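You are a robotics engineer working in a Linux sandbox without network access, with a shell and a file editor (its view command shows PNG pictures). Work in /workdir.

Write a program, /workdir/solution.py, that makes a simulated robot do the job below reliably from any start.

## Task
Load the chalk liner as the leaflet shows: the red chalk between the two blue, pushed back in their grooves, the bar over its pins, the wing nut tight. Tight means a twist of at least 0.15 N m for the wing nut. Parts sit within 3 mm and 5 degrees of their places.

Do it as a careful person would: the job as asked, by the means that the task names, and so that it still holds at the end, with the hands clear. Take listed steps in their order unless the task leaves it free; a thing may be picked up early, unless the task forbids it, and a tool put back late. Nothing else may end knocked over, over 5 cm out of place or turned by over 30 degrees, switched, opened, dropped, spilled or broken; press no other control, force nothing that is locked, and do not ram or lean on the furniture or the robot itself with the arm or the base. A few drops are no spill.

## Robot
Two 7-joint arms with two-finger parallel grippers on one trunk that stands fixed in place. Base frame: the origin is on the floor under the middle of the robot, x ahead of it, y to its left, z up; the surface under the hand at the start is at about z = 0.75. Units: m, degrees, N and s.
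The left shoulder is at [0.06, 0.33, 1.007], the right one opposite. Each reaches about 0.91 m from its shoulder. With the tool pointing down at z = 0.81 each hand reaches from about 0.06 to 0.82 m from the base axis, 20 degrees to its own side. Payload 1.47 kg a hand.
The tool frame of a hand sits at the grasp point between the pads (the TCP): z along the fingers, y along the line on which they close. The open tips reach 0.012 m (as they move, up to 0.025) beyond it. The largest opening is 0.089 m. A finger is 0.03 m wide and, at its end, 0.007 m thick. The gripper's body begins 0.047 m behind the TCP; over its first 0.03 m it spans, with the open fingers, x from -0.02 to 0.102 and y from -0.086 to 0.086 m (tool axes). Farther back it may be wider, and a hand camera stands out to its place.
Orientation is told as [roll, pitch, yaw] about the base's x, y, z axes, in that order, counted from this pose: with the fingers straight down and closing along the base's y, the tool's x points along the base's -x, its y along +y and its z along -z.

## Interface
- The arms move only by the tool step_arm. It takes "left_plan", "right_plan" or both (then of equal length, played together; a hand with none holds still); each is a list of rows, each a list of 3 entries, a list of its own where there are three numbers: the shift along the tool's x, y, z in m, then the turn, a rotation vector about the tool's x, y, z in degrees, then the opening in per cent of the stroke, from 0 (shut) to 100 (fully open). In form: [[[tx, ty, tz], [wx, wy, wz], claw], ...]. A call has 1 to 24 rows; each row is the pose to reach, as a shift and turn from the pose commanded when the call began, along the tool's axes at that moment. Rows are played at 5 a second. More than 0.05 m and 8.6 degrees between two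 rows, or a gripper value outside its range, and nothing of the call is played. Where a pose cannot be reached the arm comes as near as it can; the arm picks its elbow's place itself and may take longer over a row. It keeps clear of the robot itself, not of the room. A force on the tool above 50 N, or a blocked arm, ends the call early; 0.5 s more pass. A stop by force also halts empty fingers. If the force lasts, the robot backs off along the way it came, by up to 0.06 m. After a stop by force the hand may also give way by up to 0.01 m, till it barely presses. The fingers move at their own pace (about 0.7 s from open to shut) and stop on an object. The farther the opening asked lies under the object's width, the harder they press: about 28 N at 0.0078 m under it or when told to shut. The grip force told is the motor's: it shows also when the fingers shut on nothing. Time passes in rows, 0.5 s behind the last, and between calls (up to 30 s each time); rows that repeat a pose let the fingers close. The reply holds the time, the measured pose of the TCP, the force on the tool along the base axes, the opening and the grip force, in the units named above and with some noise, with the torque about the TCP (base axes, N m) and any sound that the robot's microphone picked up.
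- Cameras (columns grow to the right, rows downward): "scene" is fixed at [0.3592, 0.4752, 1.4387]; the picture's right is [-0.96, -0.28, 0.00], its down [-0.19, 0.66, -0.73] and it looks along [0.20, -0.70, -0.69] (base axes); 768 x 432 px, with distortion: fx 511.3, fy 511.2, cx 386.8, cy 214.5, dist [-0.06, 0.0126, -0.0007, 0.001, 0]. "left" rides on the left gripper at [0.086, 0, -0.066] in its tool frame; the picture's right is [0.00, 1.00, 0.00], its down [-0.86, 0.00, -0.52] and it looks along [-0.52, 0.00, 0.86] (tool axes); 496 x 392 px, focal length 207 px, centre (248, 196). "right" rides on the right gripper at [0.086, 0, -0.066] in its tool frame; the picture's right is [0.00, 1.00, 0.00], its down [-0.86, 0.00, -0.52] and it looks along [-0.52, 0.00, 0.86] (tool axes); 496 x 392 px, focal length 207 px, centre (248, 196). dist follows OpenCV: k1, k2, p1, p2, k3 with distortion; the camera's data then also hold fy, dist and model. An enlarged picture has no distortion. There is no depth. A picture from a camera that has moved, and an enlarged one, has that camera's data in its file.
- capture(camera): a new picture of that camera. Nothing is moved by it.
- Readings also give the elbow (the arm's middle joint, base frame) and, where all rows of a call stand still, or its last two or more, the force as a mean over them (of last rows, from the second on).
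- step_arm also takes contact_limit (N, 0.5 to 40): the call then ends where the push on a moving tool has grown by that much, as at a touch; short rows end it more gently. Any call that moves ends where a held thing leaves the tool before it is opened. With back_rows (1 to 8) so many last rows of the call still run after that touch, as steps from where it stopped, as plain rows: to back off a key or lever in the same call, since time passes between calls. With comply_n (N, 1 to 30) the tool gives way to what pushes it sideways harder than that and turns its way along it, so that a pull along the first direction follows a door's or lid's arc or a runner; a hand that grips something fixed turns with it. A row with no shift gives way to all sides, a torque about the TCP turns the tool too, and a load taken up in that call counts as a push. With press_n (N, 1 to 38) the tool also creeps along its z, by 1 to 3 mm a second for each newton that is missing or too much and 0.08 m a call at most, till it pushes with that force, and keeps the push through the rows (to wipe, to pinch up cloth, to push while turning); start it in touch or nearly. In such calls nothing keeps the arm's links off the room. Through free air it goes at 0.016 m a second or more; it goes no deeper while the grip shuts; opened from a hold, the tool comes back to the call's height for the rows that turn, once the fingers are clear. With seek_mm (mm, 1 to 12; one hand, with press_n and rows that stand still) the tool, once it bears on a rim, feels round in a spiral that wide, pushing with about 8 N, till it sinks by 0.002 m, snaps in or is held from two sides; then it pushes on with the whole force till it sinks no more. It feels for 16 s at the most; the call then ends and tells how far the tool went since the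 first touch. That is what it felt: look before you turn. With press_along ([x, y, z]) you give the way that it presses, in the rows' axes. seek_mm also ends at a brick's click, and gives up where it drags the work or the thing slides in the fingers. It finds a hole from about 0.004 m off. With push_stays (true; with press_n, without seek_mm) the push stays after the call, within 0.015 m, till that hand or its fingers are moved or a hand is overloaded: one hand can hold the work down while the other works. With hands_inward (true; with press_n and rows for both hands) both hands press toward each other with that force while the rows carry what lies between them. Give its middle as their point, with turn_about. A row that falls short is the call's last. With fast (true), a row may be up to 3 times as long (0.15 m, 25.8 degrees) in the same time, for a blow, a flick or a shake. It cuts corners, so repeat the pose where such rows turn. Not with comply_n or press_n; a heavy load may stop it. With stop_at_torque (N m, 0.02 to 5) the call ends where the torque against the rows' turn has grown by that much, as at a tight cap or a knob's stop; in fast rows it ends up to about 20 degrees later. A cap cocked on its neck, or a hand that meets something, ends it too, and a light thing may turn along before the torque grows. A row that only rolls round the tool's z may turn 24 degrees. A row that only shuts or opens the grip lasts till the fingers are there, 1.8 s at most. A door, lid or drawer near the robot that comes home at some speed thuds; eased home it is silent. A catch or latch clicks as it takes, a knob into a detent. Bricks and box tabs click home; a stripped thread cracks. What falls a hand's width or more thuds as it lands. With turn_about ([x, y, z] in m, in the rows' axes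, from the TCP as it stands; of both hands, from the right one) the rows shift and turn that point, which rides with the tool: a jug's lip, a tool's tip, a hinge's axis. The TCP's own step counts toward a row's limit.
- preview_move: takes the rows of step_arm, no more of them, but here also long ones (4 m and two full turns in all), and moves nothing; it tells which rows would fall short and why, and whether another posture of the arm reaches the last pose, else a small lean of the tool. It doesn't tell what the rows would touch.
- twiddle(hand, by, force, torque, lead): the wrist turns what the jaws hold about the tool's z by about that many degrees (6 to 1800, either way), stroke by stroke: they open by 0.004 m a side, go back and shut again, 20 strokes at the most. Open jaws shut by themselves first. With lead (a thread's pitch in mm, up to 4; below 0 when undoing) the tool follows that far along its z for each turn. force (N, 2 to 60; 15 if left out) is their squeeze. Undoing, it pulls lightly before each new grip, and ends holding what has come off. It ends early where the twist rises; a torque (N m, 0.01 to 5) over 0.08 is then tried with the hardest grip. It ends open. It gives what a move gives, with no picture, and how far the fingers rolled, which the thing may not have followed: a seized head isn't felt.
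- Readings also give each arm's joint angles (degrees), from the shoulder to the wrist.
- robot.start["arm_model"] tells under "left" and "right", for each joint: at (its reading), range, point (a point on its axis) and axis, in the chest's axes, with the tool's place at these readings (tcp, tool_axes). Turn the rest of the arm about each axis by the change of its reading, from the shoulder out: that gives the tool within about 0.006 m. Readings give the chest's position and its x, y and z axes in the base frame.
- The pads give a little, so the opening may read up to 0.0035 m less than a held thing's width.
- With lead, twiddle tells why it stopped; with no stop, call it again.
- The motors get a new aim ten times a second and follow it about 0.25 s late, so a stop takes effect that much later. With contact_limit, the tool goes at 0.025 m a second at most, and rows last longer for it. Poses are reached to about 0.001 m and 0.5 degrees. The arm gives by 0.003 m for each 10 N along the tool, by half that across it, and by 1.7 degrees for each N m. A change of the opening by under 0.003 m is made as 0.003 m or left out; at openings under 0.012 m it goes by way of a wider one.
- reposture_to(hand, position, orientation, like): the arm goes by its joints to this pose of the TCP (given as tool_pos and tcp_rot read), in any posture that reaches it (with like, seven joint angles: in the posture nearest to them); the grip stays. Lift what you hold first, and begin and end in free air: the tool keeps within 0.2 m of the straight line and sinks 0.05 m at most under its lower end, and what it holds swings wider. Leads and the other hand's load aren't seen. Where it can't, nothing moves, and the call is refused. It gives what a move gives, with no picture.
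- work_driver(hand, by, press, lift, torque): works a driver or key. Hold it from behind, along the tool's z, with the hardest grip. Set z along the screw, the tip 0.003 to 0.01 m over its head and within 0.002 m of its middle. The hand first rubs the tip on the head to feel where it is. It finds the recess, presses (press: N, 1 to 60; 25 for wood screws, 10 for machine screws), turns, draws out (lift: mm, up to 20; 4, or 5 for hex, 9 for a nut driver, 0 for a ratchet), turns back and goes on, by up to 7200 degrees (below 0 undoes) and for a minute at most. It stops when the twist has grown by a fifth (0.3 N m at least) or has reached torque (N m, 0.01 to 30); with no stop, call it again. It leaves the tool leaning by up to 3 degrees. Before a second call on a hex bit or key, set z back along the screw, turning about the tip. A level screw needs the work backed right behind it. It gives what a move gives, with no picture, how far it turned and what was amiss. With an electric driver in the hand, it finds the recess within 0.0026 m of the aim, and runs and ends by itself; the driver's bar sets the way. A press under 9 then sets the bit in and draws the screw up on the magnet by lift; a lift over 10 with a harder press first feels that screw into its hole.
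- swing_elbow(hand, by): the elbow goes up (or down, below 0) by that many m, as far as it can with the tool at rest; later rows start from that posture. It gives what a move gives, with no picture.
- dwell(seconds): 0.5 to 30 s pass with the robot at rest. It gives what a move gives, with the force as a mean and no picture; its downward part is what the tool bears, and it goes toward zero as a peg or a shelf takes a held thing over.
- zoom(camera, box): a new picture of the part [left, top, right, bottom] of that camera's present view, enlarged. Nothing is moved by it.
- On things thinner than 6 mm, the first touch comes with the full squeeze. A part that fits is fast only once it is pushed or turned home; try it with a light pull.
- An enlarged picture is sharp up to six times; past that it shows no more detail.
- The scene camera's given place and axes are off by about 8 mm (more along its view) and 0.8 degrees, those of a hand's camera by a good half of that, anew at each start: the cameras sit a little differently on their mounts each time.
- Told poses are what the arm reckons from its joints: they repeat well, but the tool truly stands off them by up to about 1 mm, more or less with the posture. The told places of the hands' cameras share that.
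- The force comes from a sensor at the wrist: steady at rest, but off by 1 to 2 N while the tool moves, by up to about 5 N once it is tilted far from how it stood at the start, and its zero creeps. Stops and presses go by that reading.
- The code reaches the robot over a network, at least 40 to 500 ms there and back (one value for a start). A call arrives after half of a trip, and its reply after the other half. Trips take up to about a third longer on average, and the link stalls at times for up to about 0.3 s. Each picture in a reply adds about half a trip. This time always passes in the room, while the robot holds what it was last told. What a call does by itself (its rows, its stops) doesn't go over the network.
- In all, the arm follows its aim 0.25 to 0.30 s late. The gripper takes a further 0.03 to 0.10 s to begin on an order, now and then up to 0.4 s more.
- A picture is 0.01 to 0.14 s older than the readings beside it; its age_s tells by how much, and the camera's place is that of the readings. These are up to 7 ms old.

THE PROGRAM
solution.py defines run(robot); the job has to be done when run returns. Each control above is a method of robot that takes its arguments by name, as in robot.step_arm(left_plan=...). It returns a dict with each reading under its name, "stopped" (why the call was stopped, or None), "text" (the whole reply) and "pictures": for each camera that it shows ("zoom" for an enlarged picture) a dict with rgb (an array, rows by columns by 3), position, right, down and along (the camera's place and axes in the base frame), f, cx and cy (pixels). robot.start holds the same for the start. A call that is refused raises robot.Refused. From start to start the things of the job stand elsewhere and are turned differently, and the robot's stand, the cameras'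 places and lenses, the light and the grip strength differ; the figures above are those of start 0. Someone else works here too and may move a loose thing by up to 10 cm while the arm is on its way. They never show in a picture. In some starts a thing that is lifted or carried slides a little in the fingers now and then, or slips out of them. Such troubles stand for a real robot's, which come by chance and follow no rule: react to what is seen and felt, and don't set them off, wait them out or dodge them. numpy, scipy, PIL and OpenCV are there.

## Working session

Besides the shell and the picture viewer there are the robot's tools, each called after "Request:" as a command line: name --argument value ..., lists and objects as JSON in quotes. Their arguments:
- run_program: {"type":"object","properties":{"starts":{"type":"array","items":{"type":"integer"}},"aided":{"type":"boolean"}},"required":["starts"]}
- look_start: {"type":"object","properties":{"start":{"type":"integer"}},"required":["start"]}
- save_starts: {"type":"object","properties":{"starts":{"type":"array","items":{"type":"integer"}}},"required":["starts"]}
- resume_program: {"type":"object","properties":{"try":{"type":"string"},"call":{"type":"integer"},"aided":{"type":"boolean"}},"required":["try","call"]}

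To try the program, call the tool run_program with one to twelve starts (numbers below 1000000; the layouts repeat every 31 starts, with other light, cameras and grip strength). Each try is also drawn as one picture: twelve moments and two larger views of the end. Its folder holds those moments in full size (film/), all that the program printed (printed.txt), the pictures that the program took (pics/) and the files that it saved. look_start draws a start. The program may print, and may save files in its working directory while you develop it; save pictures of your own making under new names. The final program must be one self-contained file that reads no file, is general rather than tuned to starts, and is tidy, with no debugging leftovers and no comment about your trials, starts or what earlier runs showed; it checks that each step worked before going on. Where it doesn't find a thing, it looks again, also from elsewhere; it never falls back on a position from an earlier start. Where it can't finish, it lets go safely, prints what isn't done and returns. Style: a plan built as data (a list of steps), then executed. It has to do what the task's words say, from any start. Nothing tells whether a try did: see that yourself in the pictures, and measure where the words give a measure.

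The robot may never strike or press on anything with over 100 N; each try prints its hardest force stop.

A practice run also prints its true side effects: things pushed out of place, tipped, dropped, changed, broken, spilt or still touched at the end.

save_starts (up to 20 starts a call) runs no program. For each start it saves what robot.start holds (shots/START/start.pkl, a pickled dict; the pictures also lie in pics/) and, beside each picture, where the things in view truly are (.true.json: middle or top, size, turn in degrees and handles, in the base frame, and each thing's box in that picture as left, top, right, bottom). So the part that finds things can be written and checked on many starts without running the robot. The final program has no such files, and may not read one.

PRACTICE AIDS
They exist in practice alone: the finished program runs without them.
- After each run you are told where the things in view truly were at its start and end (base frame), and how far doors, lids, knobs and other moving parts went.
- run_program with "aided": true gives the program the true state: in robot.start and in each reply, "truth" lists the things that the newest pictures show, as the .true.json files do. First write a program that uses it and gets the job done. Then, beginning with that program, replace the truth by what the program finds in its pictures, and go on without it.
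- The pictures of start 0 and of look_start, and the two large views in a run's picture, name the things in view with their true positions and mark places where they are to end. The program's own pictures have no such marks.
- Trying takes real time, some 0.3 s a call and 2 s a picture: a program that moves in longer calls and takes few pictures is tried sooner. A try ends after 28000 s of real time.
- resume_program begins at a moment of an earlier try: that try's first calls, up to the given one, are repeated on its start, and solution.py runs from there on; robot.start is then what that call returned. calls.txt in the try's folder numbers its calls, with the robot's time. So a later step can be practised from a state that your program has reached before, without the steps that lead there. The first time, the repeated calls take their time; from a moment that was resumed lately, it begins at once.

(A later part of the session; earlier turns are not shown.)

```bash
cd /workdir; cat dev/src/e_cell.py
```

```text
# --------------------------------------------------------------- the workplace and its things

TABLE_ABOUT = 0.75
LOOKING_HEIGHT, OVERVIEW_HEIGHT = 0.10, 0.19
# How far a fit may move a thing: three shifts (mm) and three turns (degrees).
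RESTING, TUMBLED = (5, 5, 0.3, 0.6, 0.6, 5), (5, 5, 7, 14, 14, 5)
Load = namedtuple("Load", "hand part held grip")


def around(shape, pose, margin):
    """Points that enclose a shape with a margin."""
    return np.vstack([apply(pose, shape.points) + margin * way for way in (X, -X, Y, -Y)])


class Cell:
    """The two hands, what is known of the things, and the ways to look at them and move among them."""

    def __init__(self, robot):
        self.robot = robot
        self.right, self.left = self.hands = Hand(robot, "right"), Hand(robot, "left")
        self.board = None
        self.holder, self.bar, self.nut = Holder("holder"), Bar("bar"), Nut("wing nut", brass)
        self.chalks = [Chalk("blue chalk", blue), Chalk("red chalk", red), Chalk("blue chalk", blue)]
        self.parts = [self.holder, *self.chalks, self.bar, self.nut]
        self.parked = set()
        self.load = None

    def things(self, *but):
        if self.load:
            self.load.part.pose = self.load.hand.pose @ self.load.held
        return [(BOARD, self.board)] + [(part.shape, part.pose) for part in self.parts
                                        if part.pose is not None and part not in but]

    def level(self, part, points, share=100):
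        """The height of what may lie under this part at these points; with none, the board's."""
        if points is None:
            return self.board[2, 3]
        above = self.parts[[type(other) for other in self.parts].index(type(part)):]
        heights = [shape.height(apply(inv(pose), points)) + pose[2, 3] for shape, pose in self.things(*above)]
        return max(np.percentile(np.max(heights, axis=0).clip(min=0), share, method="lower"),
                   self.board[2, 3] - BOARD_THICKNESS)

    def room(self, tool, opening, *but):
        """The least room around the hand at this pose; the gripper's body has to keep farther off."""
        least = np.inf
        for shape, pose in [(SURROUNDINGS, self.board), *self.things(*but)]:
            least = min(least, gap(fingers_at(opening), tool, shape, pose),
                        gap(GRIPPER, tool, shape, pose, 25 * MM) - 6 * MM)
            if least < 0:
                break
        return least

    # ---- moving about

    def passable(self, hand, start, goal):
        """Whether the straight way between two poses is within reach and clear of everything."""
        carried = self.load[1:2] if self.load else ()
        for tool in hand.route(start, goal, 0.02)[::-2]:
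            if hand.spare_reach(tool) < 2 * MM or self.room(tool, max(hand.asked, hand.opening), *carried) < 7 * MM:
                return False
            if carried and any(gap(carried[0].shape, tool @ self.load.held, shape, pose) < 10 * MM
                               for shape, pose in self.things(*carried)):
                return False
        return True

    def travel(self, hand, goal, within=2 * MM):
        """Brings a hand to a pose over the things, on the lowest way that is clear."""
        for other in self.hands:
            if other is not hand or hand.cramped:
                self.park(other)
        self.parked.discard(hand)
        lowest = self.board[2, 3] + (0.064 if self.load else 0.075)
        for lift, inward in product(np.arange(0, 0.16, 0.012), (0, 0.06)):
            ends = [raised(end, max(0, lowest + lift - end[2, 3])) for end in (hand.pose, goal)]
            vias = [hand.drawn_in(end, inward) for end in ends] if inward else []
            way = [ends[0], *vias, ends[1]]
            if all(self.passable(hand, a, b) for a, b in zip(way, way[1:])):
                break
        else:
            way = [hand.drawn_in(raised(end, max(0, lowest + 0.1 - end[2, 3]))) for end in (hand.pose, goal)]
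        step = 0.02 if self.load else 0.04
        for pose in way:
            if min(norm(hand.pose - pose), norm(goal - pose)) > MM:
                hand.go(pose, 8 * MM, step)
        hand.go(goal, within, step)

    def park(self, hand):
        """Takes a hand up and aside, out of the other one's way, with the arm in a roomy posture."""
        if hand in self.parked:
            return
        rest = tool_pose(hand.shoulder + (0.39, -0.17 * hand.sense, 0), -90 * hand.sense)
        step = 0.02 if self.load else 0.04
        if hand.place[2] < TABLE_ABOUT + 0.15:
            hand.move(raised(hand.pose, 0.05), step)
            hand.move(hand.drawn_in(raised(hand.pose, 0.06), 0.05), step)
        hand.move(rest, step)
        if hand.joints[1] < 30 or hand.cramped or hand.off(rest)[0] > 0.02:
            hand.reposture(rest)
        if hand.off(rest)[0] > 0.02:
            raise Setback(f"the {hand.side} hand does not get out of the way")
        self.parked.add(hand)

    def viewpoint(self, hand, target, height):
        """A pose from which the hand's camera looks down on a point, and how poor it is."""
        options = []
        for yaw in range(0, 360, 20):
            wish = tool_pose(target + height * Z, yaw) @ shift(x=-0.45 * height)
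            tool = hand.drawn_in(wish)
            x, y, z = apply(inv(tool @ CAMERA), target)
            if hand.can(tool) and self.room(tool, STROKE) > 10 * MM:
                options.append((abs(hand.wrist_at(tool) - hand.wrist) / 200 + norm(tool - wish) / 0.04
                                + 4 * max(0, abs(x / z) - 0.5) + 8 * max(0, abs(y / z + 0.3) - 0.35), tool))
        return min(options, key=lambda option: option[0], default=(np.inf, None))

    def look_at(self, target, height):
        """Brings the handiest camera over a point; gives its hand."""
        options = [(*self.viewpoint(hand, target, height), hand) for hand in self.hands]
        _, tool, hand = min(options, key=lambda option: option[0] + 1.5 * (option[2] in self.parked))
        if tool is None:
            raise Setback("no camera can be brought there")
        hand.asked = STROKE
        self.travel(hand, tool, 10 * MM)
        return hand

    # ---- finding things

    def possible(self, part, pose):
        """Whether the part could lie there: not on the leaflet, and not where its twin is."""
        place = apply(pose, part.shape.middle)
        x, y, _ = apply(inv(self.board), place)
        twins = [other for other in self.parts
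                 if other is not part and other.name == part.name and other.pose is not None]
        return (-0.35 < x < BOARD.high[0] and abs(y) < 0.42
                and all(norm((other.place - place)[:2]) > 8 * MM for other in twins))

    def fit(self, part, views, pose, slack):
        """The part's fit at rest near a pose; it may turn out to lie higher or aslant."""
        others = self.things(part)
        resting = part.resting(pose, partial(self.level, part))
        found = fit(views, part.shape, resting, slack, others, part.colour)
        aslant = np.abs(apply(resting, part.shape.points) - apply(pose, part.shape.points)).max() > 2 * MM
        if found.score < 0.52 and (aslant or found.score > 0.2) and slack is RESTING and part is not self.holder:
            tumbled = fit(views, part.shape, pose if aslant else found.pose, TUMBLED, others, part.colour)
            found = tumbled if tumbled.score > found.score + 0.12 else found
        if found.count < 25 or not part.shown(views, found.pose, others) or not self.possible(part, found.pose):
            return found._replace(score=0.0)
        return found._replace(pose=part.tidy(found.pose))

    def candidates(self, part, views):
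        """Fits of the part anywhere in the pictures, the best first."""
        groups = (group for group in part.guesses(views, partial(self.level, part)) if self.possible(part, group[0]))
        found = []
        for group in islice(groups, 5):
            slack = (*RESTING[:5], 16) if len(group) > 2 else RESTING
            found.append(max((self.fit(part, views, pose, slack) for pose in group), key=lambda one: one.score))
        return sorted(found, key=lambda one: -one.score)

    def still_there(self, part, view):
        """Brings the part's pose up to date if the picture shows it about where it was."""
        found = self.fit(part, [view], part.pose, RESTING)
        if found.score > GOOD_FIT:
            self.update(part, found.pose)
        return found.score > GOOD_FIT

    def update(self, part, pose):
        """Notes a part's new pose; what lies on the holder goes along with that."""
        if part is self.holder and part.pose is not None:
            carried = self.load.part if self.load else None
            for other in self.parts[1:]:
                if other.pose is not None and other is not carried:
                    x, y, z = apply(inv(part.pose), other.place)
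                    if abs(x) < 0.045 and -0.075 < y < 0 and GROOVE_FLOOR < z:
                        other.pose = pose @ inv(part.pose) @ other.pose
        part.pose = pose

    def follow_board(self, view):
        """Keeps up with the board, which lies loose on the table."""
        found = fit([view], MAT, self.board, (6, 6, 0.1, 0.1, 0.1, 2), self.things()[1:], green)
        if found.count < 40:
            return
        if found.score < GOOD_FIT:
            rough = find_mat([view], self.board[2, 3] + MAT_TOP)
            found = fit([view], MAT, rough.pose, (15, 15, 0.1, 0.1, 0.1, 4), self.things()[1:], green)
        moved = norm(apply(found.pose, MAT.points) - apply(self.board, MAT.points), axis=1).max()
        if found.score > GOOD_FIT and moved > 3 * MM:
            self.board = shift(*found.pose[:2, 3], self.board[2, 3]) @ turn(z=azimuth(found.pose[:3, 0]))

    def confirm(self, part):
        """Takes a close look where the part is thought to be; tells whether it was found there."""
        for _ in range(2):
            aim = part.place
            hand = self.look_at(aim, LOOKING_HEIGHT)
            view = hand.close_up(around(part.shape, part.pose, 18 * MM))
            found = [self.fit(part, [view], part.pose, RESTING)]
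            if found[0].score < 0.6 or (part is self.nut and part.pose[2, 2] < 0.9):
                found += self.candidates(part, [view])[:1]
            best = max(found, key=lambda one: one.score)
            if best.score < GOOD_FIT:
                return False
            self.update(part, best.pose)
            if norm(part.place - aim) < 12 * MM:
                break
        return True

    def locate(self, part):
        """Finds a part: where it was last seen, else around there, else all over the workplace."""
        last = [] if part.pose is None else [part.place]
        if last and self.confirm(part):
            return
        spots = apply(self.board, [(x, y, 0) for x in (0.02, -0.17) for y in (-0.2, 0, 0.2)])
        spots = sorted(spots, key=lambda spot: norm(spot - (last or [self.board[:3, 3]])[0]))
        for spot in [*last, *spots]:
            view = self.look_at(spot, OVERVIEW_HEIGHT).picture()
            self.follow_board(view)
            for found in self.candidates(part, [view])[:2]:
                if found.score > 0.3:
                    self.update(part, found.pose)
                    if self.confirm(part):
                        return
        part.pose = None
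        raise Setback(f"the {part.name} is nowhere to be seen")
```

```bash
cd /workdir; cat dev/src/f_handle.py
```

```text
# ------------------------------------------------------------------- picking up, putting down

# tool: the pose in which the part is taken; held: the part's pose in the tool's frame after that.
Grip = namedtuple("Grip", "cost tool held hold opening")
HOVER = 30 * MM
NUT_LEAN = 22       # a nut let go at this angle from upright falls onto its foot


def grips(part, pose):
    """Ways to take the part as it lies, the best first; whether they are free is not yet known."""
    found = []
    for hold, side in product(part.holds, (1, -1)):
        point, line = apply(pose, hold.point), side * pose[:3, :3] @ hold.line
        if abs(line[2]) > 0.35:
            continue
        across = unit(line * (1, 1, 0))
        upright = frame(axes=np.c_[np.cross(across, -Z), across, -Z])
        for tilt, lean in product((0, 12, -12, 24, -24, 36, -36), (0, 5, -5, 10, -10)):
            axes = upright @ turn(x=lean) @ turn(y=tilt)
            squared = frame(point, rot(swing(line, axes[:3, 1]) * (hold is not Nut.tips))) @ frame(-point) @ pose
            for aside, (rank, depth) in product((0, 6, -6, 10.5, -10.5, 12, -12), enumerate(hold.depths)):
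                tool = frame(point) @ axes @ shift(-aside * MM, 0, depth * MM - tip_reach(hold.width))
                held = part.tidy(inv(tool) @ squared, -Z)
                cost = (hold.cost + abs(tilt) / 12 + abs(lean) / 7 + 0.4 * rank + 0.03 * abs(aside)
                        + 0.4 * (abs(aside) > 11) + (apply(held, part.shape.middle)[0] < -15 * MM))
                found.append(Grip(cost, tool, held, hold, hold.width + 13 * MM))
    return sorted((grip for grip in found if not low_wing(pose, grip) or grip.tool[2, 2] < -0.999),
                  key=lambda grip: grip.cost)


def low_wing(pose, grip):
    """Whether one of the wing tips to be held lies on the ground, so that the fingers have to graze it."""
    return grip.hold is Nut.tips and abs(pose[2, 0]) > 0.14


def plan(cell, part, pose, goals, suits=None):
    """The best (hand, grip, goal) that takes the part from this pose to one of the goals, or None."""
    def within_reach(hand, tool):
        return hand.can(tool) and hand.can(raised(tool, HOVER))

    hands = sorted(cell.hands, key=lambda hand: hand in cell.parked)
    for grip in grips(part, pose):
        able = [hand for hand in hands if within_reach(hand, grip.tool)] if not suits or suits(grip) else []
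        ways = [(hand, goal) for hand in able for goal in goals if within_reach(hand, goal @ inv(grip.held))]
        if ways and free(cell, part, grip, grip.tool):
            for hand, goal in ways:
                if free(cell, part, grip, goal @ inv(grip.held)):
                    return hand, grip, goal
    return None


def free(cell, part, grip, tool, margin=0.7 * MM):
    """Whether the fingers have room to come down at this pose, and to shut."""
    return cell.room(tool, grip.hold.width, part) > margin and all(
        cell.room(raised(tool, height), grip.opening, part) > margin + height / 8 for height in (0, 8 * MM, HOVER))


def lay_bys(cell, part, rests):
    """Poses in which the part could be put down on the free table in front of the board."""
    poses = []
    for y, yaw, rest in product((0.06, -0.03, 0.15), range(0, 360, 30), rests):
        pose = cell.board @ shift(-0.16, y) @ turn(z=yaw) @ rest @ frame(-part.shape.middle)
        pose = raised(pose, cell.board[2, 3] - BOARD_THICKNESS - apply(pose, part.shape.points)[:, 2].min())
        if all(gap(part.shape, pose, *thing) > 12 * MM for thing in cell.things(part)):
            poses.append(pose)
    return poses


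def take(cell, part, hand, grip):
    """Shuts the fingers on the part, looking once more from above it and once before shutting.

    Gives the part's pose in the tool's frame.
    """
    def look():
        before = apply(part.pose, grip.hold.point)
        if not cell.still_there(part, hand.close_up(around(part.shape, part.pose, 10 * MM))):
            raise Setback(f"the {part.name} is no longer where it was")
        return apply(part.pose, grip.hold.point) - before

    hand.asked = grip.opening
    cell.travel(hand, raised(grip.tool, HOVER))
    planned = part.pose
    moved, point = look(), apply(part.pose, grip.hold.point)
    tool = frame(point) @ turn(z=rotvec(part.pose @ inv(planned))[2]) @ frame(moved - point) @ grip.tool
    if not free(cell, part, grip, tool, -0.3 * MM):
        raise Setback(f"there is no room beside the {part.name}")
    goal = tool
    if low_wing(part.pose, grip):
        goal = raised(tool, cell.level(part, point[None]) + tip_reach(grip.hold.width) - 0.3 * MM - tool[2, 3])
    hand.go(raised(tool, 14 * MM), 0.7 * MM)
    if hand.feel(goal, 3) and hand.place[2] > goal[2, 3] + 1.5 * MM:
        raise Setback(f"the fingers met something on their way to the {part.name}")
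    moved = look()
    if norm(moved) > 3.5 * MM:
        raise Setback(f"the {part.name} has moved")
    hand.jaws(grip.hold.width - grip.hold.squeeze)
    if not hand.holding or not -4 * MM < hand.opening - grip.hold.width < 1.5 * MM:
        hand.jaws(grip.opening)
        raise Setback(f"the fingers did not shut on the {part.name}")
    return frame((moved + tool[:3, 3] - hand.place) @ tool[:3, :3] * (1, 0, 1)) @ grip.held


def pick(cell, part, hand, grip):
    cell.load = Load(hand, part, take(cell, part, hand, grip), grip)
    if hand.feel(raised(hand.pose, 15 * MM), 6, step=4 * MM):
        raise Setback(f"the {part.name} does not come up")
    check_load(cell)


def check_load(cell, view=None):
    """Makes sure that the part is still in the fingers, and measures how it sits there."""
    hand, part, held, grip = cell.load
    others = cell.things(part)[1:]
    if not hand.holding:
        raise Setback(f"the {part.name} has left the fingers")
    view = view or hand.close_up(around(part.shape, hand.pose @ held, 8 * MM))
    found = max((fit([view], part.shape, view.tool @ held, slack, others, part.colour, view.tool[:3, :3],
                     grip.hold.point) for slack in grip.hold.shifts), key=lambda one: one.score)
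    if found.score < 0.33:
        raise Setback(f"the {part.name} sits oddly in the fingers")
    cell.load = cell.load._replace(held=part.tidy(inv(view.tool) @ found.pose, -Z))
    part.pose = hand.pose @ cell.load.held


def let_go(cell):
    """Opens the fingers and takes the hand up off the part."""
    hand, part, held, grip = cell.load
    cell.load = None
    part.pose = part.resting(part.tidy(hand.pose @ held), partial(cell.level, part))
    hand.jaws(grip.opening)
    hand.move(raised(hand.pose, HOVER), 10 * MM)


def set_down(cell):
    """Lowers what is carried till it touches what is under it, and lets go."""
    hand, part, held, _ = cell.load
    bottom = apply(hand.pose @ held, part.shape.points)[:, 2].min()
    hand.feel(raised(hand.pose, cell.board[2, 3] - BOARD_THICKNESS - bottom - 3 * MM), 2.5, step=2.5 * MM)
    let_go(cell)


def put_down(cell, goal):
    """Takes what is carried to a pose on the table."""
    hand = cell.load.hand
    cell.travel(hand, raised(goal, 22 * MM) @ inv(cell.load.held))
    check_load(cell)
    tool = raised(goal, 15 * MM) @ inv(cell.load.held)
    if hand.off(tool)[1] > 4 and hand.can(tool) and cell.room(raised(tool, -15 * MM), hand.opening, cell.load.part) > 0:
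        hand.move(tool, 5 * MM)
    set_down(cell)


def drag(cell, part):
    """Draws a part that cannot be taken toward the robot, under the shut fingertips."""
    top = np.r_[part.place[:2], apply(part.pose, part.shape.points)[:, 2].max()]
    for tilt, yaw, hand in product((0, 15, 30, 42), (90, -90), cell.hands):
        tool = frame(top, cell.board[:3, :3]) @ turn(y=-tilt) @ turn(z=yaw) @ DOWN @ shift(z=-tip_reach(0))
        if hand.can(raised(tool, HOVER)) and hand.can(tool) and cell.room(raised(tool, 3 * MM), 0, part) > MM:
            hand.asked = 0
            cell.travel(hand, raised(tool, HOVER))
            hand.feel(raised(tool, -8 * MM), 3)
            way = hand.pose[:3, :3].T @ cell.board[:3, 0] * -35 * MM
            hand.play([(way * k / 10, np.zeros(3)) for k in range(1, 11)], press_n=3,
                      press_along=[float(v) for v in -hand.pose[2, :3]])
            hand.go(raised(hand.pose, HOVER), 5 * MM)
            return
    raise Setback(f"the {part.name} lies where no hand can take it")


def set_aside(cell, part, seats=(), suits=None):
    """Moves the part to the table, to where it can be taken for one of the seats.

    A nut that lies on its side is stood up there, if need be after being laid the right way round.
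    """
    def with_sequel(poses, goals, suits):
        return list(islice((pose for pose in poses if not goals or plan(cell, part, pose, goals, suits)), 16))

    if part is cell.nut and part.pose[2, 2] < 0.7:
        standing = lay_bys(cell, part, [turn(x=lean) for lean in (NUT_LEAN, -NUT_LEAN)])
        lying = lay_bys(cell, part, [turn(*swing(up * (1, side, 1), Z)) for up in Nut.ups[1:3] for side in (1, -1)])
        move = (plan(cell, part, part.pose, standing, tips_only)
                or plan(cell, part, part.pose, with_sequel(lying, standing, tips_only), tips_only))
    else:
        move = plan(cell, part, part.pose, with_sequel(lay_bys(cell, part, [np.eye(4)]), seats, suits))
    if move:
        pick(cell, part, *move[:2])
        put_down(cell, move[2])
    else:
        drag(cell, part)


def fetch(cell, part, seats, suits):
    """Takes the part with a grip that suits one of its seats on the holder, and gives that seat."""
    for _ in range(5):
        cell.locate(part)
        goals = [cell.holder.pose @ seat for seat in seats]
        move = plan(cell, part, part.pose, goals, suits)
        if move:
            pick(cell, part, *move[:2])
            return inv(cell.holder.pose) @ move[2]
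        set_aside(cell, part, goals, suits)
    raise Setback(f"the {part.name} could not be taken so as to fit")


def tips_only(grip):
    return grip.hold is Nut.tips and grip.cost < 3.5
```

```bash
cd /workdir; cat dev/src/g_steps.py dev/src/z_plan.py
```

```text
# ------------------------------------------------------------------------------ the steps

def find_board(cell):
    """The board's rough pose, from the first pictures or else from pictures taken for it."""
    pictures = cell.robot.start["pictures"]
    views = [View(pictures["scene"])] + [View(pictures[hand.side], None, hand.opening) for hand in cell.hands]
    found = find_mat(views, TABLE_ABOUT + BOARD_THICKNESS + MAT_TOP)
    for hand in cell.hands:
        if found.score < 0.25:
            hand.go(tool_pose((0.5, -0.15 * hand.sense, 1.05), -90 * hand.sense), 10 * MM)
            views.append(hand.picture())
            cell.parked.discard(hand)
            cell.park(hand)
            found = find_mat(views, TABLE_ABOUT + BOARD_THICKNESS + MAT_TOP)
    if found.score < 0.25:
        raise Setback("the board with its green mat is nowhere to be seen")
    cell.board = found.pose


def prepare(cell, side):
    """Calibrates a hand: its camera on the mat's edges, its height by a touch on the table."""
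    hand = getattr(cell, side)
    hand.mount, hand.asked = np.eye(4), STROKE
    over = cell.board[:3, 3] + (-0.03, 0, 0.17)
    first = tool_pose(over, azimuth(over - hand.shoulder) - 40 * hand.sense)
    cell.travel(hand, hand.drawn_in(first), 10 * MM)
    views = []
    for quarter in range(4):
        if quarter:
            hand.spin(90 * hand.sense)
        hand.rest(2)
        views.append(hand.picture())
    rough = find_mat(views, cell.board[2, 3] + MAT_TOP)
    if rough.score < 0.25:
        raise Setback("the mat is not under the hand")
    cell.board, hand.asked = rough.pose, 0

    spot = apply(cell.board, (-0.15, 0, 0))
    spot[2] = TABLE_ABOUT + tip_reach(0)
    touch = tool_pose(spot, azimuth(spot - hand.shoulder) + 90 * hand.sense)
    cell.travel(hand, raised(touch, 0.03))
    touched = hand.feel(raised(touch, -0.03), 2.5)
    top = hand.place[2] - tip_reach(0) + BOARD_THICKNESS
    hand.go(raised(hand.pose, 0.05), 10 * MM)
    if not touched:
        raise Setback("the table was not felt")

    hand.mount, cell.board, miss = calibrate(views, raised(cell.board, top - cell.board[2, 3]))
    if miss > 0.5:
        raise Setback("the pictures of the mat do not agree")
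    for part in cell.parts:
        if part.pose is None:
            found = cell.candidates(part, views)
            part.pose = found[0].pose if found and found[0].score > 0.4 else None


def on_holder(cell, part, seat):
    """How the part lies off its seat: its shift along the holder's axes, and its angle."""
    if part.pose is None:
        return np.full(3, np.inf), np.inf
    poses = [part.tidy(inv(cell.holder.pose) @ part.pose) @ symmetry for symmetry in part.symmetries]
    return poses[0][:3, 3] - seat[:3, 3], min(norm(rotvec(inv(seat) @ pose)) for pose in poses)


def head_view(cell, hand):
    """A close picture of the holder's head and what is on it; brings the holder's pose up to date."""
    holder = cell.holder
    view = hand.close_up(apply(holder.pose, box((-58, 58), (-108, 30), (5, 32)) * MM))
    for angle in (0, -9, 9, -18, 18):
        found = cell.fit(holder, [view], holder.pose @ NUT_SEAT @ turn(z=angle) @ inv(NUT_SEAT), RESTING)
        if found.score > GOOD_FIT:
            cell.update(holder, found.pose)
            return view
    raise Setback("the holder is no longer where it was")


def aim(cell, pose):
    """Brings what is carried to a pose in the holder's frame, correcting by what the camera sees."""
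    hand = cell.load.hand
    for _ in range(3):
        check_load(cell, head_view(cell, hand))
        tool = cell.holder.pose @ pose @ inv(cell.load.held)
        distance, angle = hand.off(tool)
        if distance > 0.4 * MM or angle > 0.7:
            hand.go(tool, 0.5 * MM, step=5 * MM)
        if distance < 2 * MM and angle < 2:
            return


def lower(cell, pose, force, step):
    """Lowers what is carried to a pose in the holder's frame; tells how far above it that ended."""
    hand = cell.load.hand
    tool = cell.holder.pose @ pose @ inv(cell.load.held)
    hand.feel(raised(hand.pose, tool[2, 3] - hand.place[2]), force, step)
    return hand.place[2] - tool[2, 3]


def seen_at(cell, part, seat):
    """Whether a fresh look shows the part near its seat; brings its pose up to date."""
    if norm(on_holder(cell, part, seat)[0]) > 30 * MM:
        return False
    hand = cell.look_at(apply(cell.holder.pose, (0, -45 * MM, HOLDER_TOP)), LOOKING_HEIGHT)
    return cell.still_there(part, head_view(cell, hand))


def ready_holder(cell):
    """Finds the holder, takes off it what has fallen onto it, and sees that it is within reach."""
    cell.locate(cell.holder)
    for part, placed in ((cell.nut, nut_is_on), (cell.bar, bar_is_on)):
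        for _ in range(3):
            if part.pose is None or gap(part.shape, part.pose, HOLDER, cell.holder.pose) > 3 * MM or placed(cell):
                break
            cell.locate(part)
            if gap(part.shape, part.pose, HOLDER, cell.holder.pose) <= 3 * MM and not placed(cell):
                set_aside(cell, part)
    draw_holder_in(cell)


def draw_holder_in(cell):
    """Slides the holder nearer by its handle if it lies where no hand could turn the nut."""
    def spare(pose):
        return max(hand.spare_reach(tool_pose(apply(pose, (0, STUD_Y, 0.085)), 0)) for hand in cell.hands)

    holder, goal = cell.holder, cell.holder.pose
    if spare(goal) > 12 * MM:
        return
    while spare(goal) < 22 * MM:
        goal = frame(-5 * MM * X) @ goal
    move = plan(cell, holder, holder.pose, [goal])
    if not move:
        raise Setback("the holder lies out of reach")
    hand, grip, _ = move
    held = take(cell, holder, hand, grip)
    hand.feel(frame(goal[:3, 3] - holder.pose[:3, 3]) @ hand.pose, 10)
    cell.update(holder, hand.pose @ held)
    hand.jaws(grip.opening)
    hand.go(raised(hand.pose, HOVER), 5 * MM, step=10 * MM)
    cell.locate(holder)


def push_back(cell, chalk, seat, short):
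    """Pushes a chalk along its groove with the side of the shut fingers."""
    seat = cell.holder.pose @ seat
    for hand, yaw in product(cell.hands, (180, 0)):
        home = seat @ shift(-CHALK_HALF - FINGER_HALF + MM, 0, tip_reach(0) - 4 * MM) @ turn(z=yaw) @ DOWN
        start = frame(-seat[:3, 0] * (short + 6 * MM)) @ home
        if hand.can(raised(start, HOVER)) and hand.can(home):
            hand.asked = 0
            cell.travel(hand, raised(start, HOVER))
            if not hand.feel(start, 3):
                hand.feel(home, 8, step=2 * MM)
                chalk.pose = seat
                hand.go(start)
            hand.go(raised(start, HOVER), 5 * MM)
            return
    raise Setback(f"no hand reaches the end of the {chalk.name}")


def chalk_is_in(cell, groove):
    """Whether the chalk lies right back in its groove; one that lies short of that is pushed back."""
    chalk, seat = cell.chalks[groove], CHALK_SEATS[groove]
    for _ in range(3):
        if not seen_at(cell, chalk, seat):
            return False
        (aside, along, up), angle = on_holder(cell, chalk, seat)
        if abs(aside) > 2 * MM or abs(up) > 2 * MM or angle > 3.5 or along > 1.5 * MM:
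            return False
        if along > -1.3 * MM:
            return True
        push_back(cell, chalk, seat, -along)
    return False


def seat_chalk(cell, groove):
    """Lays a chalk in its groove a little short of the end, and slides it back."""
    chalk = cell.chalks[groove]
    if chalk_is_in(cell, groove):
        return
    if chalk.pose is None or norm(on_holder(cell, chalk, CHALK_SEATS[groove])[0]) < 30 * MM:
        cell.locate(chalk)
        if chalk_is_in(cell, groove):
            return
    if norm(on_holder(cell, cell.bar, BAR_SEAT)[0]) < 10 * MM:
        if nut_is_on(cell):
            raise Setback(f"the {chalk.name} is out of its groove under the screwed-on bar")
        cell.locate(cell.bar)
        set_aside(cell, cell.bar)
    seat = fetch(cell, chalk, [CHALK_SEATS[groove] @ end for end in chalk.symmetries], lambda grip: grip.cost < 3)
    hand, short = cell.load.hand, shift(y=-5 * MM) @ seat
    cell.travel(hand, cell.holder.pose @ raised(short, 22 * MM) @ inv(cell.load.held))
    aim(cell, raised(short, 9 * MM))
    if lower(cell, raised(short, 0.6 * MM), 2.5, 2 * MM) > 2 * MM:
        raise Setback(f"the {chalk.name} does not go into its groove")
    check_load(cell, head_view(cell, hand))
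    along = on_holder(cell, chalk, seat)[0][1]
    hand.feel(frame(cell.holder.pose[:3, 1] * (0.8 * MM - along)) @ hand.pose, 5, step=1.5 * MM)
    let_go(cell)
    if not chalk_is_in(cell, groove):
        raise Setback(f"the {chalk.name} does not lie in its groove")


def bar_is_on(cell):
    if not seen_at(cell, cell.bar, BAR_SEAT):
        return False
    off, angle = on_holder(cell, cell.bar, BAR_SEAT)
    return norm(off[:2]) < 2 * MM and abs(off[2]) < 1.8 * MM and angle < 3


def seat_bar(cell):
    """Lowers the bar over the stud and the pins, its wide side to the chalks, and lets it down."""
    if bar_is_on(cell):
        return
    fetch(cell, cell.bar, [raised(BAR_SEAT, 4 * MM)], lambda grip: grip.cost < 1.5)
    over = raised(BAR_SEAT, STUD_TOP + 4 * MM + BAR_HALF[2] - BAR_SEAT[2, 3])
    hand = cell.load.hand
    cell.travel(hand, cell.holder.pose @ raised(over, 8 * MM) @ inv(cell.load.held))
    for _ in range(4):
        aim(cell, over)
        if lower(cell, raised(BAR_SEAT, -MM), 3, 2 * MM) < 7 * MM:
            break
        hand.go(cell.holder.pose @ over @ inv(cell.load.held), step=5 * MM)
    else:
        raise Setback("the bar does not go over its pins")
    let_go(cell)
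    cell.bar.pose = cell.holder.pose @ BAR_SEAT
    if not bar_is_on(cell):
        raise Setback("the bar does not lie flat over its pins")


def check_chalks(cell):
    for groove, chalk in enumerate(cell.chalks):
        if not chalk_is_in(cell, groove):
            raise Setback(f"the {chalk.name} is not back in its groove")


# ---- the wing nut

WRIST_RANGE = 150               # strokes keep the wrist within so many degrees of its middle
WINGS_FREE = 50 * MM            # the opening at which the fingers pass round the wings
# For each kind of stroke: the push that keeps the loose holder from turning along (N), and the
# twist that ends it (N m).  Tightening goes to twice the twist that is asked for.
RUNNING, TIGHTENING = (12, 0.12), (28, 0.30)


def nut_height(cell):
    return on_holder(cell, cell.nut, NUT_SEAT)[0][2]


def nut_is_on(cell):
    """Whether a fresh look shows the nut upright on the stud."""
    if norm(on_holder(cell, cell.nut, NUT_SEAT)[0]) > 20 * MM:
        return False
    return on_stud(cell, cell.look_at(cell.nut.place, LOOKING_HEIGHT))


def on_stud(cell, hand):
    """Whether the hand's camera shows the nut on the stud; brings its height and turn up to date."""
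    def on_axis(height, pose):
        seat = cell.holder.pose @ raised(NUT_SEAT, height)
        return seat @ turn(z=azimuth(pose[:3, 0]) - azimuth(seat[:3, 0]))

    head_view(cell, hand)
    highest = STUD_TOP - NUT_SEAT[2, 3]
    guess = on_axis(np.clip(nut_height(cell), 0, highest), cell.nut.pose)
    view = hand.close_up(around(NUT, guess, 8 * MM))
    found = fit([view], NUT, guess, (1.2, 1.2, 2, 1.5, 1.5, 20), cell.things(cell.nut)[1:], brass)
    # One picture tells the distance least well: slide the fit along the line of sight onto the stud.
    ray = unit(apply(found.pose, NUT.middle) - view.eye)
    place = found.pose[:3, 3] + ray * ((guess - found.pose)[:2, 3] @ ray[:2]) / (ray[:2] @ ray[:2] + 0.08)
    off = apply(inv(cell.holder.pose @ NUT_SEAT), place)
    if found.score < 0.4 or norm(off[:2]) > 2 * MM or off[2] > highest + 1.5 * MM or found.pose[2, 2] < 0.99:
        return False
    cell.nut.pose = on_axis(off[2], found.pose)
    return True


def start_nut(cell):
    """Sets the nut on the stud; where the thread does not take, it tries a little to either side."""
    if nut_is_on(cell):
        return
    fetch(cell, cell.nut, [NUT_START @ turn(z=yaw) for yaw in range(0, 360, 30)], square_pinch)
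    hand = cell.load.hand
    start = min((NUT_START @ turn(z=yaw) for yaw in range(0, 360, 5)),
                key=lambda seat: abs(hand.wrist_at(cell.holder.pose @ seat @ inv(cell.load.held)) + 120))
    cell.travel(hand, cell.holder.pose @ raised(start, 12 * MM) @ inv(cell.load.held))
    for aside in (0, 1.3, -1.3, 2.6, -2.6):
        aim(cell, start @ shift(aside * MM, 0, 4 * MM))
        if thread_takes(cell, start):
            break
        hand.move(raised(hand.pose, 5 * MM))
    else:
        raise Setback("the nut does not take the thread")
    cell.nut.pose, cell.load = hand.pose @ cell.load.held, None
    hand.jaws(WINGS_FREE)
    if not on_stud(cell, hand):
        raise Setback("the nut has not stayed on the stud")


def square_pinch(grip):
    return grip.hold is Nut.pinch and grip.held[2, 2] < -0.999 and abs(grip.held[0, 3]) < MM


def thread_takes(cell, start):
    """Lowers the nut onto the stud, turns it a little and tries it with a light pull."""
    hand = cell.load.hand
    hand.rest()
    free_air = hand.force[2]
    if lower(cell, raised(start, -6 * MM), 2, 1.5 * MM) < MM:
        return False
    hand.spin(50, 10, press_n=4, stop_at_torque=RUNNING[1], turn_about=cell.load.held[:3, 3].tolist())
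    hand.ease()
    hand.play([(-Z * MM * rise, np.zeros(3)) for rise in (0.5, 1, 1.5, 1.5, 1.5, 1.5)])
    if hand.force[2] > free_air - 0.5:
        return False
    hand.play([(Z * MM * sink, np.zeros(3)) for sink in (0.5, 1, 1.5)])
    return True


def take_wings(cell):
    """Shuts the fingers on the wings of the nut on the stud, the wrist ready for a stroke."""
    def pinch(hand):
        place = apply(cell.nut.pose, Nut.pinch.point) + (tip_reach(0) - 2.8 * MM) * Z
        return min((tool_pose(place, azimuth(cell.nut.pose[:3, 0]) + half) for half in (0, 180)),
                   key=lambda tool: abs(hand.wrist_at(tool) + WRIST_RANGE - 95))

    def check(hand):
        if not on_stud(cell, hand):
            raise Setback("the nut is not on the stud")

    hand = max(cell.hands, key=lambda hand: min(hand.spare_reach(pinch(hand)), 20 * MM)
               + 12 * MM * (hand not in cell.parked))
    hand.asked = WINGS_FREE
    if hand.off(pinch(hand))[0] > 6 * MM:
        cell.travel(hand, raised(pinch(hand), HOVER))
        check(hand)
        hand.feel(pinch(hand), 3)
    else:
        hand.go(pinch(hand))
    check(hand)
    tool = pinch(hand)
    if hand.off(tool)[0] > 0.4 * MM or hand.off(tool)[1] > 1.5:
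        hand.go(tool, 0.6 * MM, step=4 * MM)
    hand.jaws(0)
    if not hand.holding or hand.opening > 4.5 * MM:
        hand.jaws(WINGS_FREE)
        raise Setback("the fingers did not shut on the wings")
    return hand


def stroke(cell, press, twist):
    """Turns the nut clockwise by half a turn at most; gives the angle and whether the twist ended it."""
    hand = take_wings(cell)
    held, start = inv(hand.pose) @ cell.nut.pose, hand.wrist
    hand.rest(5, press_n=press)
    stopped = hand.spin(min(180, WRIST_RANGE - hand.wrist), press_n=press, stop_at_torque=twist)
    hand.ease()
    cell.nut.pose = hand.pose @ held
    hand.jaws(WINGS_FREE)
    return hand.wrist - start, "torque" in (stopped or "")


def run_nut_down(cell):
    """Screws the nut on lightly till it stands just above the bar."""
    for _ in range(30):
        if nut_height(cell) < 1.6 * MM or stroke(cell, *RUNNING)[1]:
            return
    raise Setback("the nut does not run down the stud")


def tighten(cell):
    """Turns the nut till the twist is reached, and makes sure that it is reached again at once."""
    reached = False
    for _ in range(20):
        angle, twisted = stroke(cell, *TIGHTENING)
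        if reached and twisted and angle < 25:
            return
        reached = twisted
    raise Setback("the nut does not come tight")


def check_all(cell):
    """The last look: every part in its place."""
    check_chalks(cell)
    if not bar_is_on(cell):
        raise Setback("the bar does not lie flat over its pins")
    if not nut_is_on(cell) or nut_height(cell) > 2 * MM:
        raise Setback("the nut is not down on the bar")


def hands_clear(cell):
    for hand in cell.hands:
        cell.park(hand)


def carry_to_table(cell):
    """Takes what is held over a free spot of the table, turning it as little as it can."""
    hand, part, held, _ = cell.load
    hand.move(raised(hand.pose, HOVER), 10 * MM)
    tools = [raised(pose, HOVER) @ inv(held) for pose in lay_bys(cell, part, [frame(axes=(hand.pose @ held)[:3, :3])])]
    tools = [tool for tool in tools if hand.can(tool)]
    if tools:
        cell.travel(hand, min(tools, key=lambda tool: hand.off(tool)[1]))


def make_safe(cell):
    """After a setback: sets down what is still held, frees the hands and looks for what fell."""
    load = cell.load
    if load and load.hand.holding:
        try:
            carry_to_table(cell)
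        finally:
            set_down(cell)
        return
    cell.load = None
    for hand in cell.hands:
        if hand.place[2] < TABLE_ABOUT + 0.1:
            hand.move(raised(hand.pose, HOVER), 10 * MM)
    if load:
        cell.locate(load.part)


# ------------------------------------------------------------------------------- the plan

# After a setback the plan goes on from the step named by resume; steps that are done only look.
Step = namedtuple("Step", "name action arguments setbacks resume")
READY = "the holder found and clear"

PLAN = [
    Step("the board found", find_board, (), 1, None),
    Step("the left hand calibrated", prepare, ("left",), 2, None),
    Step("the right hand calibrated", prepare, ("right",), 2, None),
    Step(READY, ready_holder, (), 5, None),
    Step("a blue chalk back in the far groove", seat_chalk, (2,), 8, READY),
    Step("the red chalk back in the middle groove", seat_chalk, (1,), 8, READY),
    Step("a blue chalk back in the near groove", seat_chalk, (0,), 8, READY),
    Step("the bar over its pins", seat_bar, (), 10, READY),
    Step("the chalks still right back", check_chalks, (), 3, READY),
    Step("the wing nut on its thread", start_nut, (), 12, READY),
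    Step("the wing nut run down", run_nut_down, (), 5, READY),
    Step("the chalks right back before they are clamped", check_chalks, (), 3, READY),
    Step("the wing nut tight", tighten, (), 4, READY),
    Step("every part seen in its place", check_all, (), 2, READY),
    Step("the hands clear", hands_clear, (), 2, None),
]


def attempt(action, *arguments):
    """Carries out an action; tells whether it went through."""
    try:
        action(*arguments)
    except Setback as setback:
        print("  setback:", setback)
        return False
    return True


def run(robot):
    cell, names = Cell(robot), [step.name for step in PLAN]
    setbacks, number = Counter(), 0
    while number < len(PLAN):
        step = PLAN[number]
        if attempt(step.action, cell, *step.arguments):
            print("done:", step.name)
            number += 1
            continue
        setbacks[step.name] += 1
        attempt(make_safe, cell)
        if setbacks[step.name] > step.setbacks:
            attempt(hands_clear, cell)
            print("NOT DONE:", "; ".join(names[number:]))
            return
        number = names.index(step.resume or step.name)
```

```bash
cd /workdir; cat dev/t_plan.py; cat dev/hooks.py; cat dev/lib.py dev/ed.py dev/show.py
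```

```text
import sys; sys.path.insert(0,'/workdir/dev')
from lib import *
import json
def truth(s):
    T={}
    for f in glob.glob(f'/workdir/shots/{s}/pics/*.true.json'):
        j=json.load(open(f))
        for t in (j if isinstance(j,list) else j.get('things',j)): T[t['name']]=t
    return T
def mock(s):
    T=truth(s); b=np.array(T['clamp bar']['centre'][:2])+(0.005,-0.195)
    class R: start=pickle.load(open(f'/workdir/shots/{s}/start.pkl','rb'))
    c=Cell(R); c.board=shift(*b,0.762); c.holder.pose=shift(*b,0.763); c.bar.pose=c.holder.pose@BAR_SEAT
    for k in range(3): c.chalks[k].pose=c.holder.pose@CHALK_SEATS[k]
    c.parked={c.left}; c.locate=lambda part: None
    return c,T
OUT=[]
def pick(cell,part,hand,grip):
    cell.load=Load(hand,part,grip.held,grip); cell.parked=set(cell.hands)-{hand}
    OUT.append('%s c%.1f z%s'%(hand.side[0],grip.cost,grip.tool[:3,2].round(1)))
def put_down(cell,goal):
    l=cell.load; cell.load=None; l.part.pose=l.part.resting(goal,partial(cell.level,l.part)); t=goal@inv(l.held)
    OUT.append('put z%s x%s w%.0f;'%(t[:3,2].round(1),t[:3,0].round(1),l.hand.wrist_at(t)))
def drag(cell,part): part.pose=shift(-0.035)@part.pose; OUT.append('drag;')
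import lib; lib.pick,lib.put_down,lib.drag=pick,put_down,drag
if __name__=='__main__':
  for s in map(int,sys.argv[1:]):
    for k in (2,):
        c,T=mock(s); n=T['wing nut']; OUT.clear()
        R=turn(z=n['yaw'])@turn(*swing(Nut.ups[k],Z)) if n['foot_top_z'][1]<0.776 else turn(z=90)
        if s==27: print(rotvec(R),R[2,:3])
        c.nut.pose=c.nut.put(frame(n['centre'])@R@frame(-NUT.middle),partial(c.level,c.nut))
        t=time.time()
        try: fetch(c,c.nut,[NUT_START@turn(z=y) for y in range(0,360,30)],square_pinch)
        except Setback as e: OUT.append(str(e))
        print(s,k,'%.1fs'%(time.time()-t),' '.join(OUT),flush=True)


# ======== development hooks ========
import pickle, time, traceback
LOG=[]; NOW=[0.0]; TRUTH=[None]; CELL=[None]
def _p6(p): return ' '.join('%.1f'%v for v in np.r_[p[:3,3]*1000,rotvec(p)])
def say(*a): print('[%6.1f]'%NOW[0],*a,flush=True)
_read=Hand.read
def read(self,reply):
    _read(self,reply); NOW[0]=reply.get('time',NOW[0])
    for l in reply.get('text','').split('\n'):
        if l.startswith(self.side+' hand') and ('reach' in l or 'short' in l): say('SHORT',l[:200],self.joints)
        if l.startswith('sound') or 'microphone' in l: say('SOUND',l[:200])
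    if self.stopped: say('STOP',self.side,self.stopped[:110],'at',(self.place*1000).round(1),'F',self.force,'M',self.moment)
Hand.read=read
_view=Hand._view
def view_(self,pic):
    v=_view(self,pic); v.n=len(LOG)
    c=CELL[0]
    LOG.append(dict(t=NOW[0],side=self.side,mount=self.mount,w=self.opening,pic={**{k:pic[k] for k in pic if k!='rgb'},'jpg':cv2.imencode('.jpg',pic['rgb'],[1,96])[1]},fits=[],
        board=c.board,parts=[p.pose for p in c.parts]))
    return v
Hand._view=view_
_cinit=Cell.__init__
def cinit(self,robot): _cinit(self,robot); CELL[0]=self
Cell.__init__=cinit
_NAMES={id(HOLDER):'HOLDER',id(CHALK):'CHALK',id(BAR):'BAR',id(NUT):'NUT',id(MAT):'MAT'}
_fit=fit
def fit(views,shape,pose,slack,*a,**k):
    f=_fit(views,shape,pose,slack,*a,**k)
    if len(views)==1 and hasattr(views[0],'n'): LOG[views[0].n]['fits'].append((_NAMES[id(shape)],pose,tuple(slack),f.pose,f.score,f.count))
    return f
_st=Cell.still_there
def st(self,part,view,*a):
    old=part.pose; n0=len(LOG[view.n]['fits']); r=_st(self,part,view,*a); fs=max(LOG[view.n]['fits'][n0:],key=lambda f:f[4])
    say('  see',part.name,'#%d'%view.n,r,'score %.2f n %d'%fs[4:6],'moved',((part.pose-old)[:3,3]*1000).round(1),'at',_p6(part.pose)); return r
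Cell.still_there=st
_cf=Cell.confirm
def cf(self,part):
    r=_cf(self,part); say('  confirm',part.name,'#%d'%(len(LOG)-1),r,'best %.2f'%max([f[4] for f in LOG[-1]['fits']] or [0]),_p6(part.pose)); return r
Cell.confirm=cf
_cl=check_load
def check_load(cell,view=None):
    _cl(cell,view); say('  held #%d'%(len(LOG)-1),_p6(cell.load.held),'score',['%.2f'%f[4] for f in LOG[-1]['fits'][-2:]],'w %.1f'%(cell.load.hand.opening*1000))
_pick=pick
def pick(cell,part,hand,grip):
    say('pick',part.name,hand.side,'cost %.2f'%grip.cost,'tool',(grip.tool[:3,3]*1000).round(1),'z',grip.tool[:3,2].round(2),'x',grip.tool[:3,0].round(2),'held',_p6(grip.held)); _pick(cell,part,hand,grip)
_pd=put_down
def put_down(cell,goal):
    t=goal@inv(cell.load.held); say('put_down',_p6(goal),'tool z',t[:3,2].round(2),'x',t[:3,0].round(2),'wrist_at %.0f'%cell.load.hand.wrist_at(t)); _pd(cell,goal)
_dr=drag
def drag(cell,part): say('drag',part.name); _dr(cell,part)
_oh=on_holder
def on_holder(cell,part,seat):
    r=_oh(cell,part,seat)
    if norm(r[0])<0.03: say('  on_holder',part.name,(r[0]*1000).round(2),'%.1f'%r[1])
    return r
_lo=lower
def lower(*a):
    r=_lo(*a); say('  lower ended %.1f above'%(r*1000)); return r
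_pb=push_back
def push_back(cell,chalk,seat,short): say('push_back',chalk.name,short); _pb(cell,chalk,seat,short)
_spin=Hand.spin
def spin(self,angle,*a,**k):
    w,z=self.wrist,self.place.copy(); r=_spin(self,angle,*a,**k)
    say('  spin %.0f'%angle,{n:v for n,v in k.items() if n!='turn_about'},'wrist %.0f -> %.0f'%(w,self.wrist),'moved',((self.place-z)*1000).round(2),'z %.1f'%(self.place[2]*1000),'F',self.force,'M',self.moment,'w %.1f'%(self.opening*1000)); return r
Hand.spin=spin
_rp=Hand.reposture
def rp(self,goal): q=self.joints; _rp(self,goal); say('  reposture',self.side,q,'->',self.joints)
Hand.reposture=rp
_os=on_stud
def on_stud(cell,hand):
    r=_os(cell,hand); fs=LOG[-1]['fits'][-1]; say('  on_stud #%d'%(len(LOG)-1),r,'score %.2f n %d'%fs[4:6],_p6(inv(cell.holder.pose@NUT_SEAT)@fs[3]),'h %.2f'%(inv(cell.holder.pose@NUT_SEAT)@cell.nut.pose*1000)[2,3],'holder',_p6(cell.holder.pose)); return r
_hv=head_view
def head_view(cell,hand):
    old=cell.holder.pose; v=_hv(cell,hand); fs=LOG[-1]['fits'][-1]
    say('  see holder #%d'%v.n,'score %.2f n %d'%fs[4:6],'moved',((cell.holder.pose-old)[:3,3]*1000).round(1),'at',_p6(cell.holder.pose)); return v
_play=Hand.play
def play(self,rows,**k):
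    r=_play(self,rows,**k)
    if CELL[0].load and CELL[0].load.part is CELL[0].nut and norm(rows[-1][0])<0.002 and norm(rows[-1][1])<0.01: say('    play',(rows[-1][0]*1000).round(2),'z %.1f'%(self.place[2]*1000),'F',self.force)
    return r
Hand.play=play
_ease=Hand.ease
def ease(self): _ease(self); say('    ease z %.1f'%(self.place[2]*1000),'F',self.force,'M',self.moment)
Hand.ease=ease
_at=attempt
def attempt(action,*a):
    say('==',action.__name__,a[1:]); return _at(action,*a)
_run=run
def run(robot):
    np.set_printoptions(suppress=True,linewidth=200)
    try: _run(robot)
    except Exception: traceback.print_exc(); print(traceback.format_exc())
    finally: pickle.dump(LOG,open('log.pkl','wb'))
import glob,pickle,sys,time,cv2,numpy as np
sys.path.insert(0,'/workdir/dev')
from mont import mont
_src=''.join(open(f).read() for f in sorted(glob.glob('/workdir/dev/src/*.py')))
open('/tmp/allsrc.py','w').write(_src)
exec(compile(_src,'/tmp/allsrc.py','exec'))
np.set_printoptions(precision=4,suppress=True,linewidth=160)
def overlay(view,items,scale=1,text='',fingers=False):
    im=np.ascontiguousarray(view.rgb[:,:,::-1].astype(np.uint8))
    if scale!=1: im=cv2.resize(im,None,fx=scale,fy=scale,interpolation=cv2.INTER_CUBIC)
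    cols=[(0,255,255),(255,0,255),(0,255,0),(255,255,0),(255,255,255),(0,0,255)]
    for k,(shape,pose) in enumerate(items):
        idx,_=shape.edges_seen(apply(inv(pose),view.eye)); pts=apply(pose,shape.at[idx])
        if not fingers: pts=pts[view.sees(pts)]
        for u,v in (view.project(pts)+0.5)*scale-0.5:
            if abs(u)<5000 and abs(v)<5000: cv2.circle(im,(int(round(u*16)),int(round(v*16))),12,cols[k%6],-1,cv2.LINE_AA,4)
    cv2.putText(im,text,(3,15),0,0.5,(0,255,255),1)
    return im
def p6(pose): return np.r_[pose[:3,3]*1000,rotvec(pose)].round(2)

def sub(path,pairs):
    p='/workdir/dev/src/'+path if '/' not in path else path; s=open(p).read()
    for a,b in pairs:
        assert s.count(a)==1,(path,s.count(a),a)
        s=s.replace(a,b)
    open(p,'w').write(s)
def between(path,a,b,new):
    p='/workdir/dev/src/'+path if '/' not in path else path; s=open(p).read(); i=s.index(a); j=s.index(b,i) if b else len(s)
    open(p,'w').write(s[:i]+new+s[j:])
# show.py RUN cols scale n n n ... : logged pictures with the best fit of each shape drawn in
import sys; sys.path.insert(0,'/workdir/dev')
from lib import *
SH=dict(HOLDER=HOLDER,CHALK=CHALK,BAR=BAR,NUT=NUT,MAT=MAT,STUD=None)
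def load(run): return pickle.load(open(f'/workdir/runs/{run}/log.pkl','rb'))
def getview(e):
    pic=dict(e['pic']); pic['rgb']=cv2.imdecode(pic['jpg'],1); return View(pic,e['mount'],e['w'])
if __name__=='__main__':
    L=load(sys.argv[1]); ims=[]
    for a in sys.argv[4:]:
        raw=a.endswith('r'); n=int(a.rstrip('r')); e=L[n]; best={}
        for f in e['fits']:
            key=f[0] if f[0]!='CHALK' else ('CHALK',tuple((f[1][:2,3]*50).round()))
            if key not in best or f[4]>best[key][4]: best[key]=f
        items=[] if raw else [(SH[f[0]],f[3]) for f in best.values()]
        ims.append(overlay(getview(e),items,float(sys.argv[3]),f"#{n} t{e['t']:.0f} {e['side']} "+' '.join('%s %.2f'%(f[0][:3],f[4]) for f in best.values())))
    mont(ims,int(sys.argv[2]),'/workdir/pics/a.png')
```

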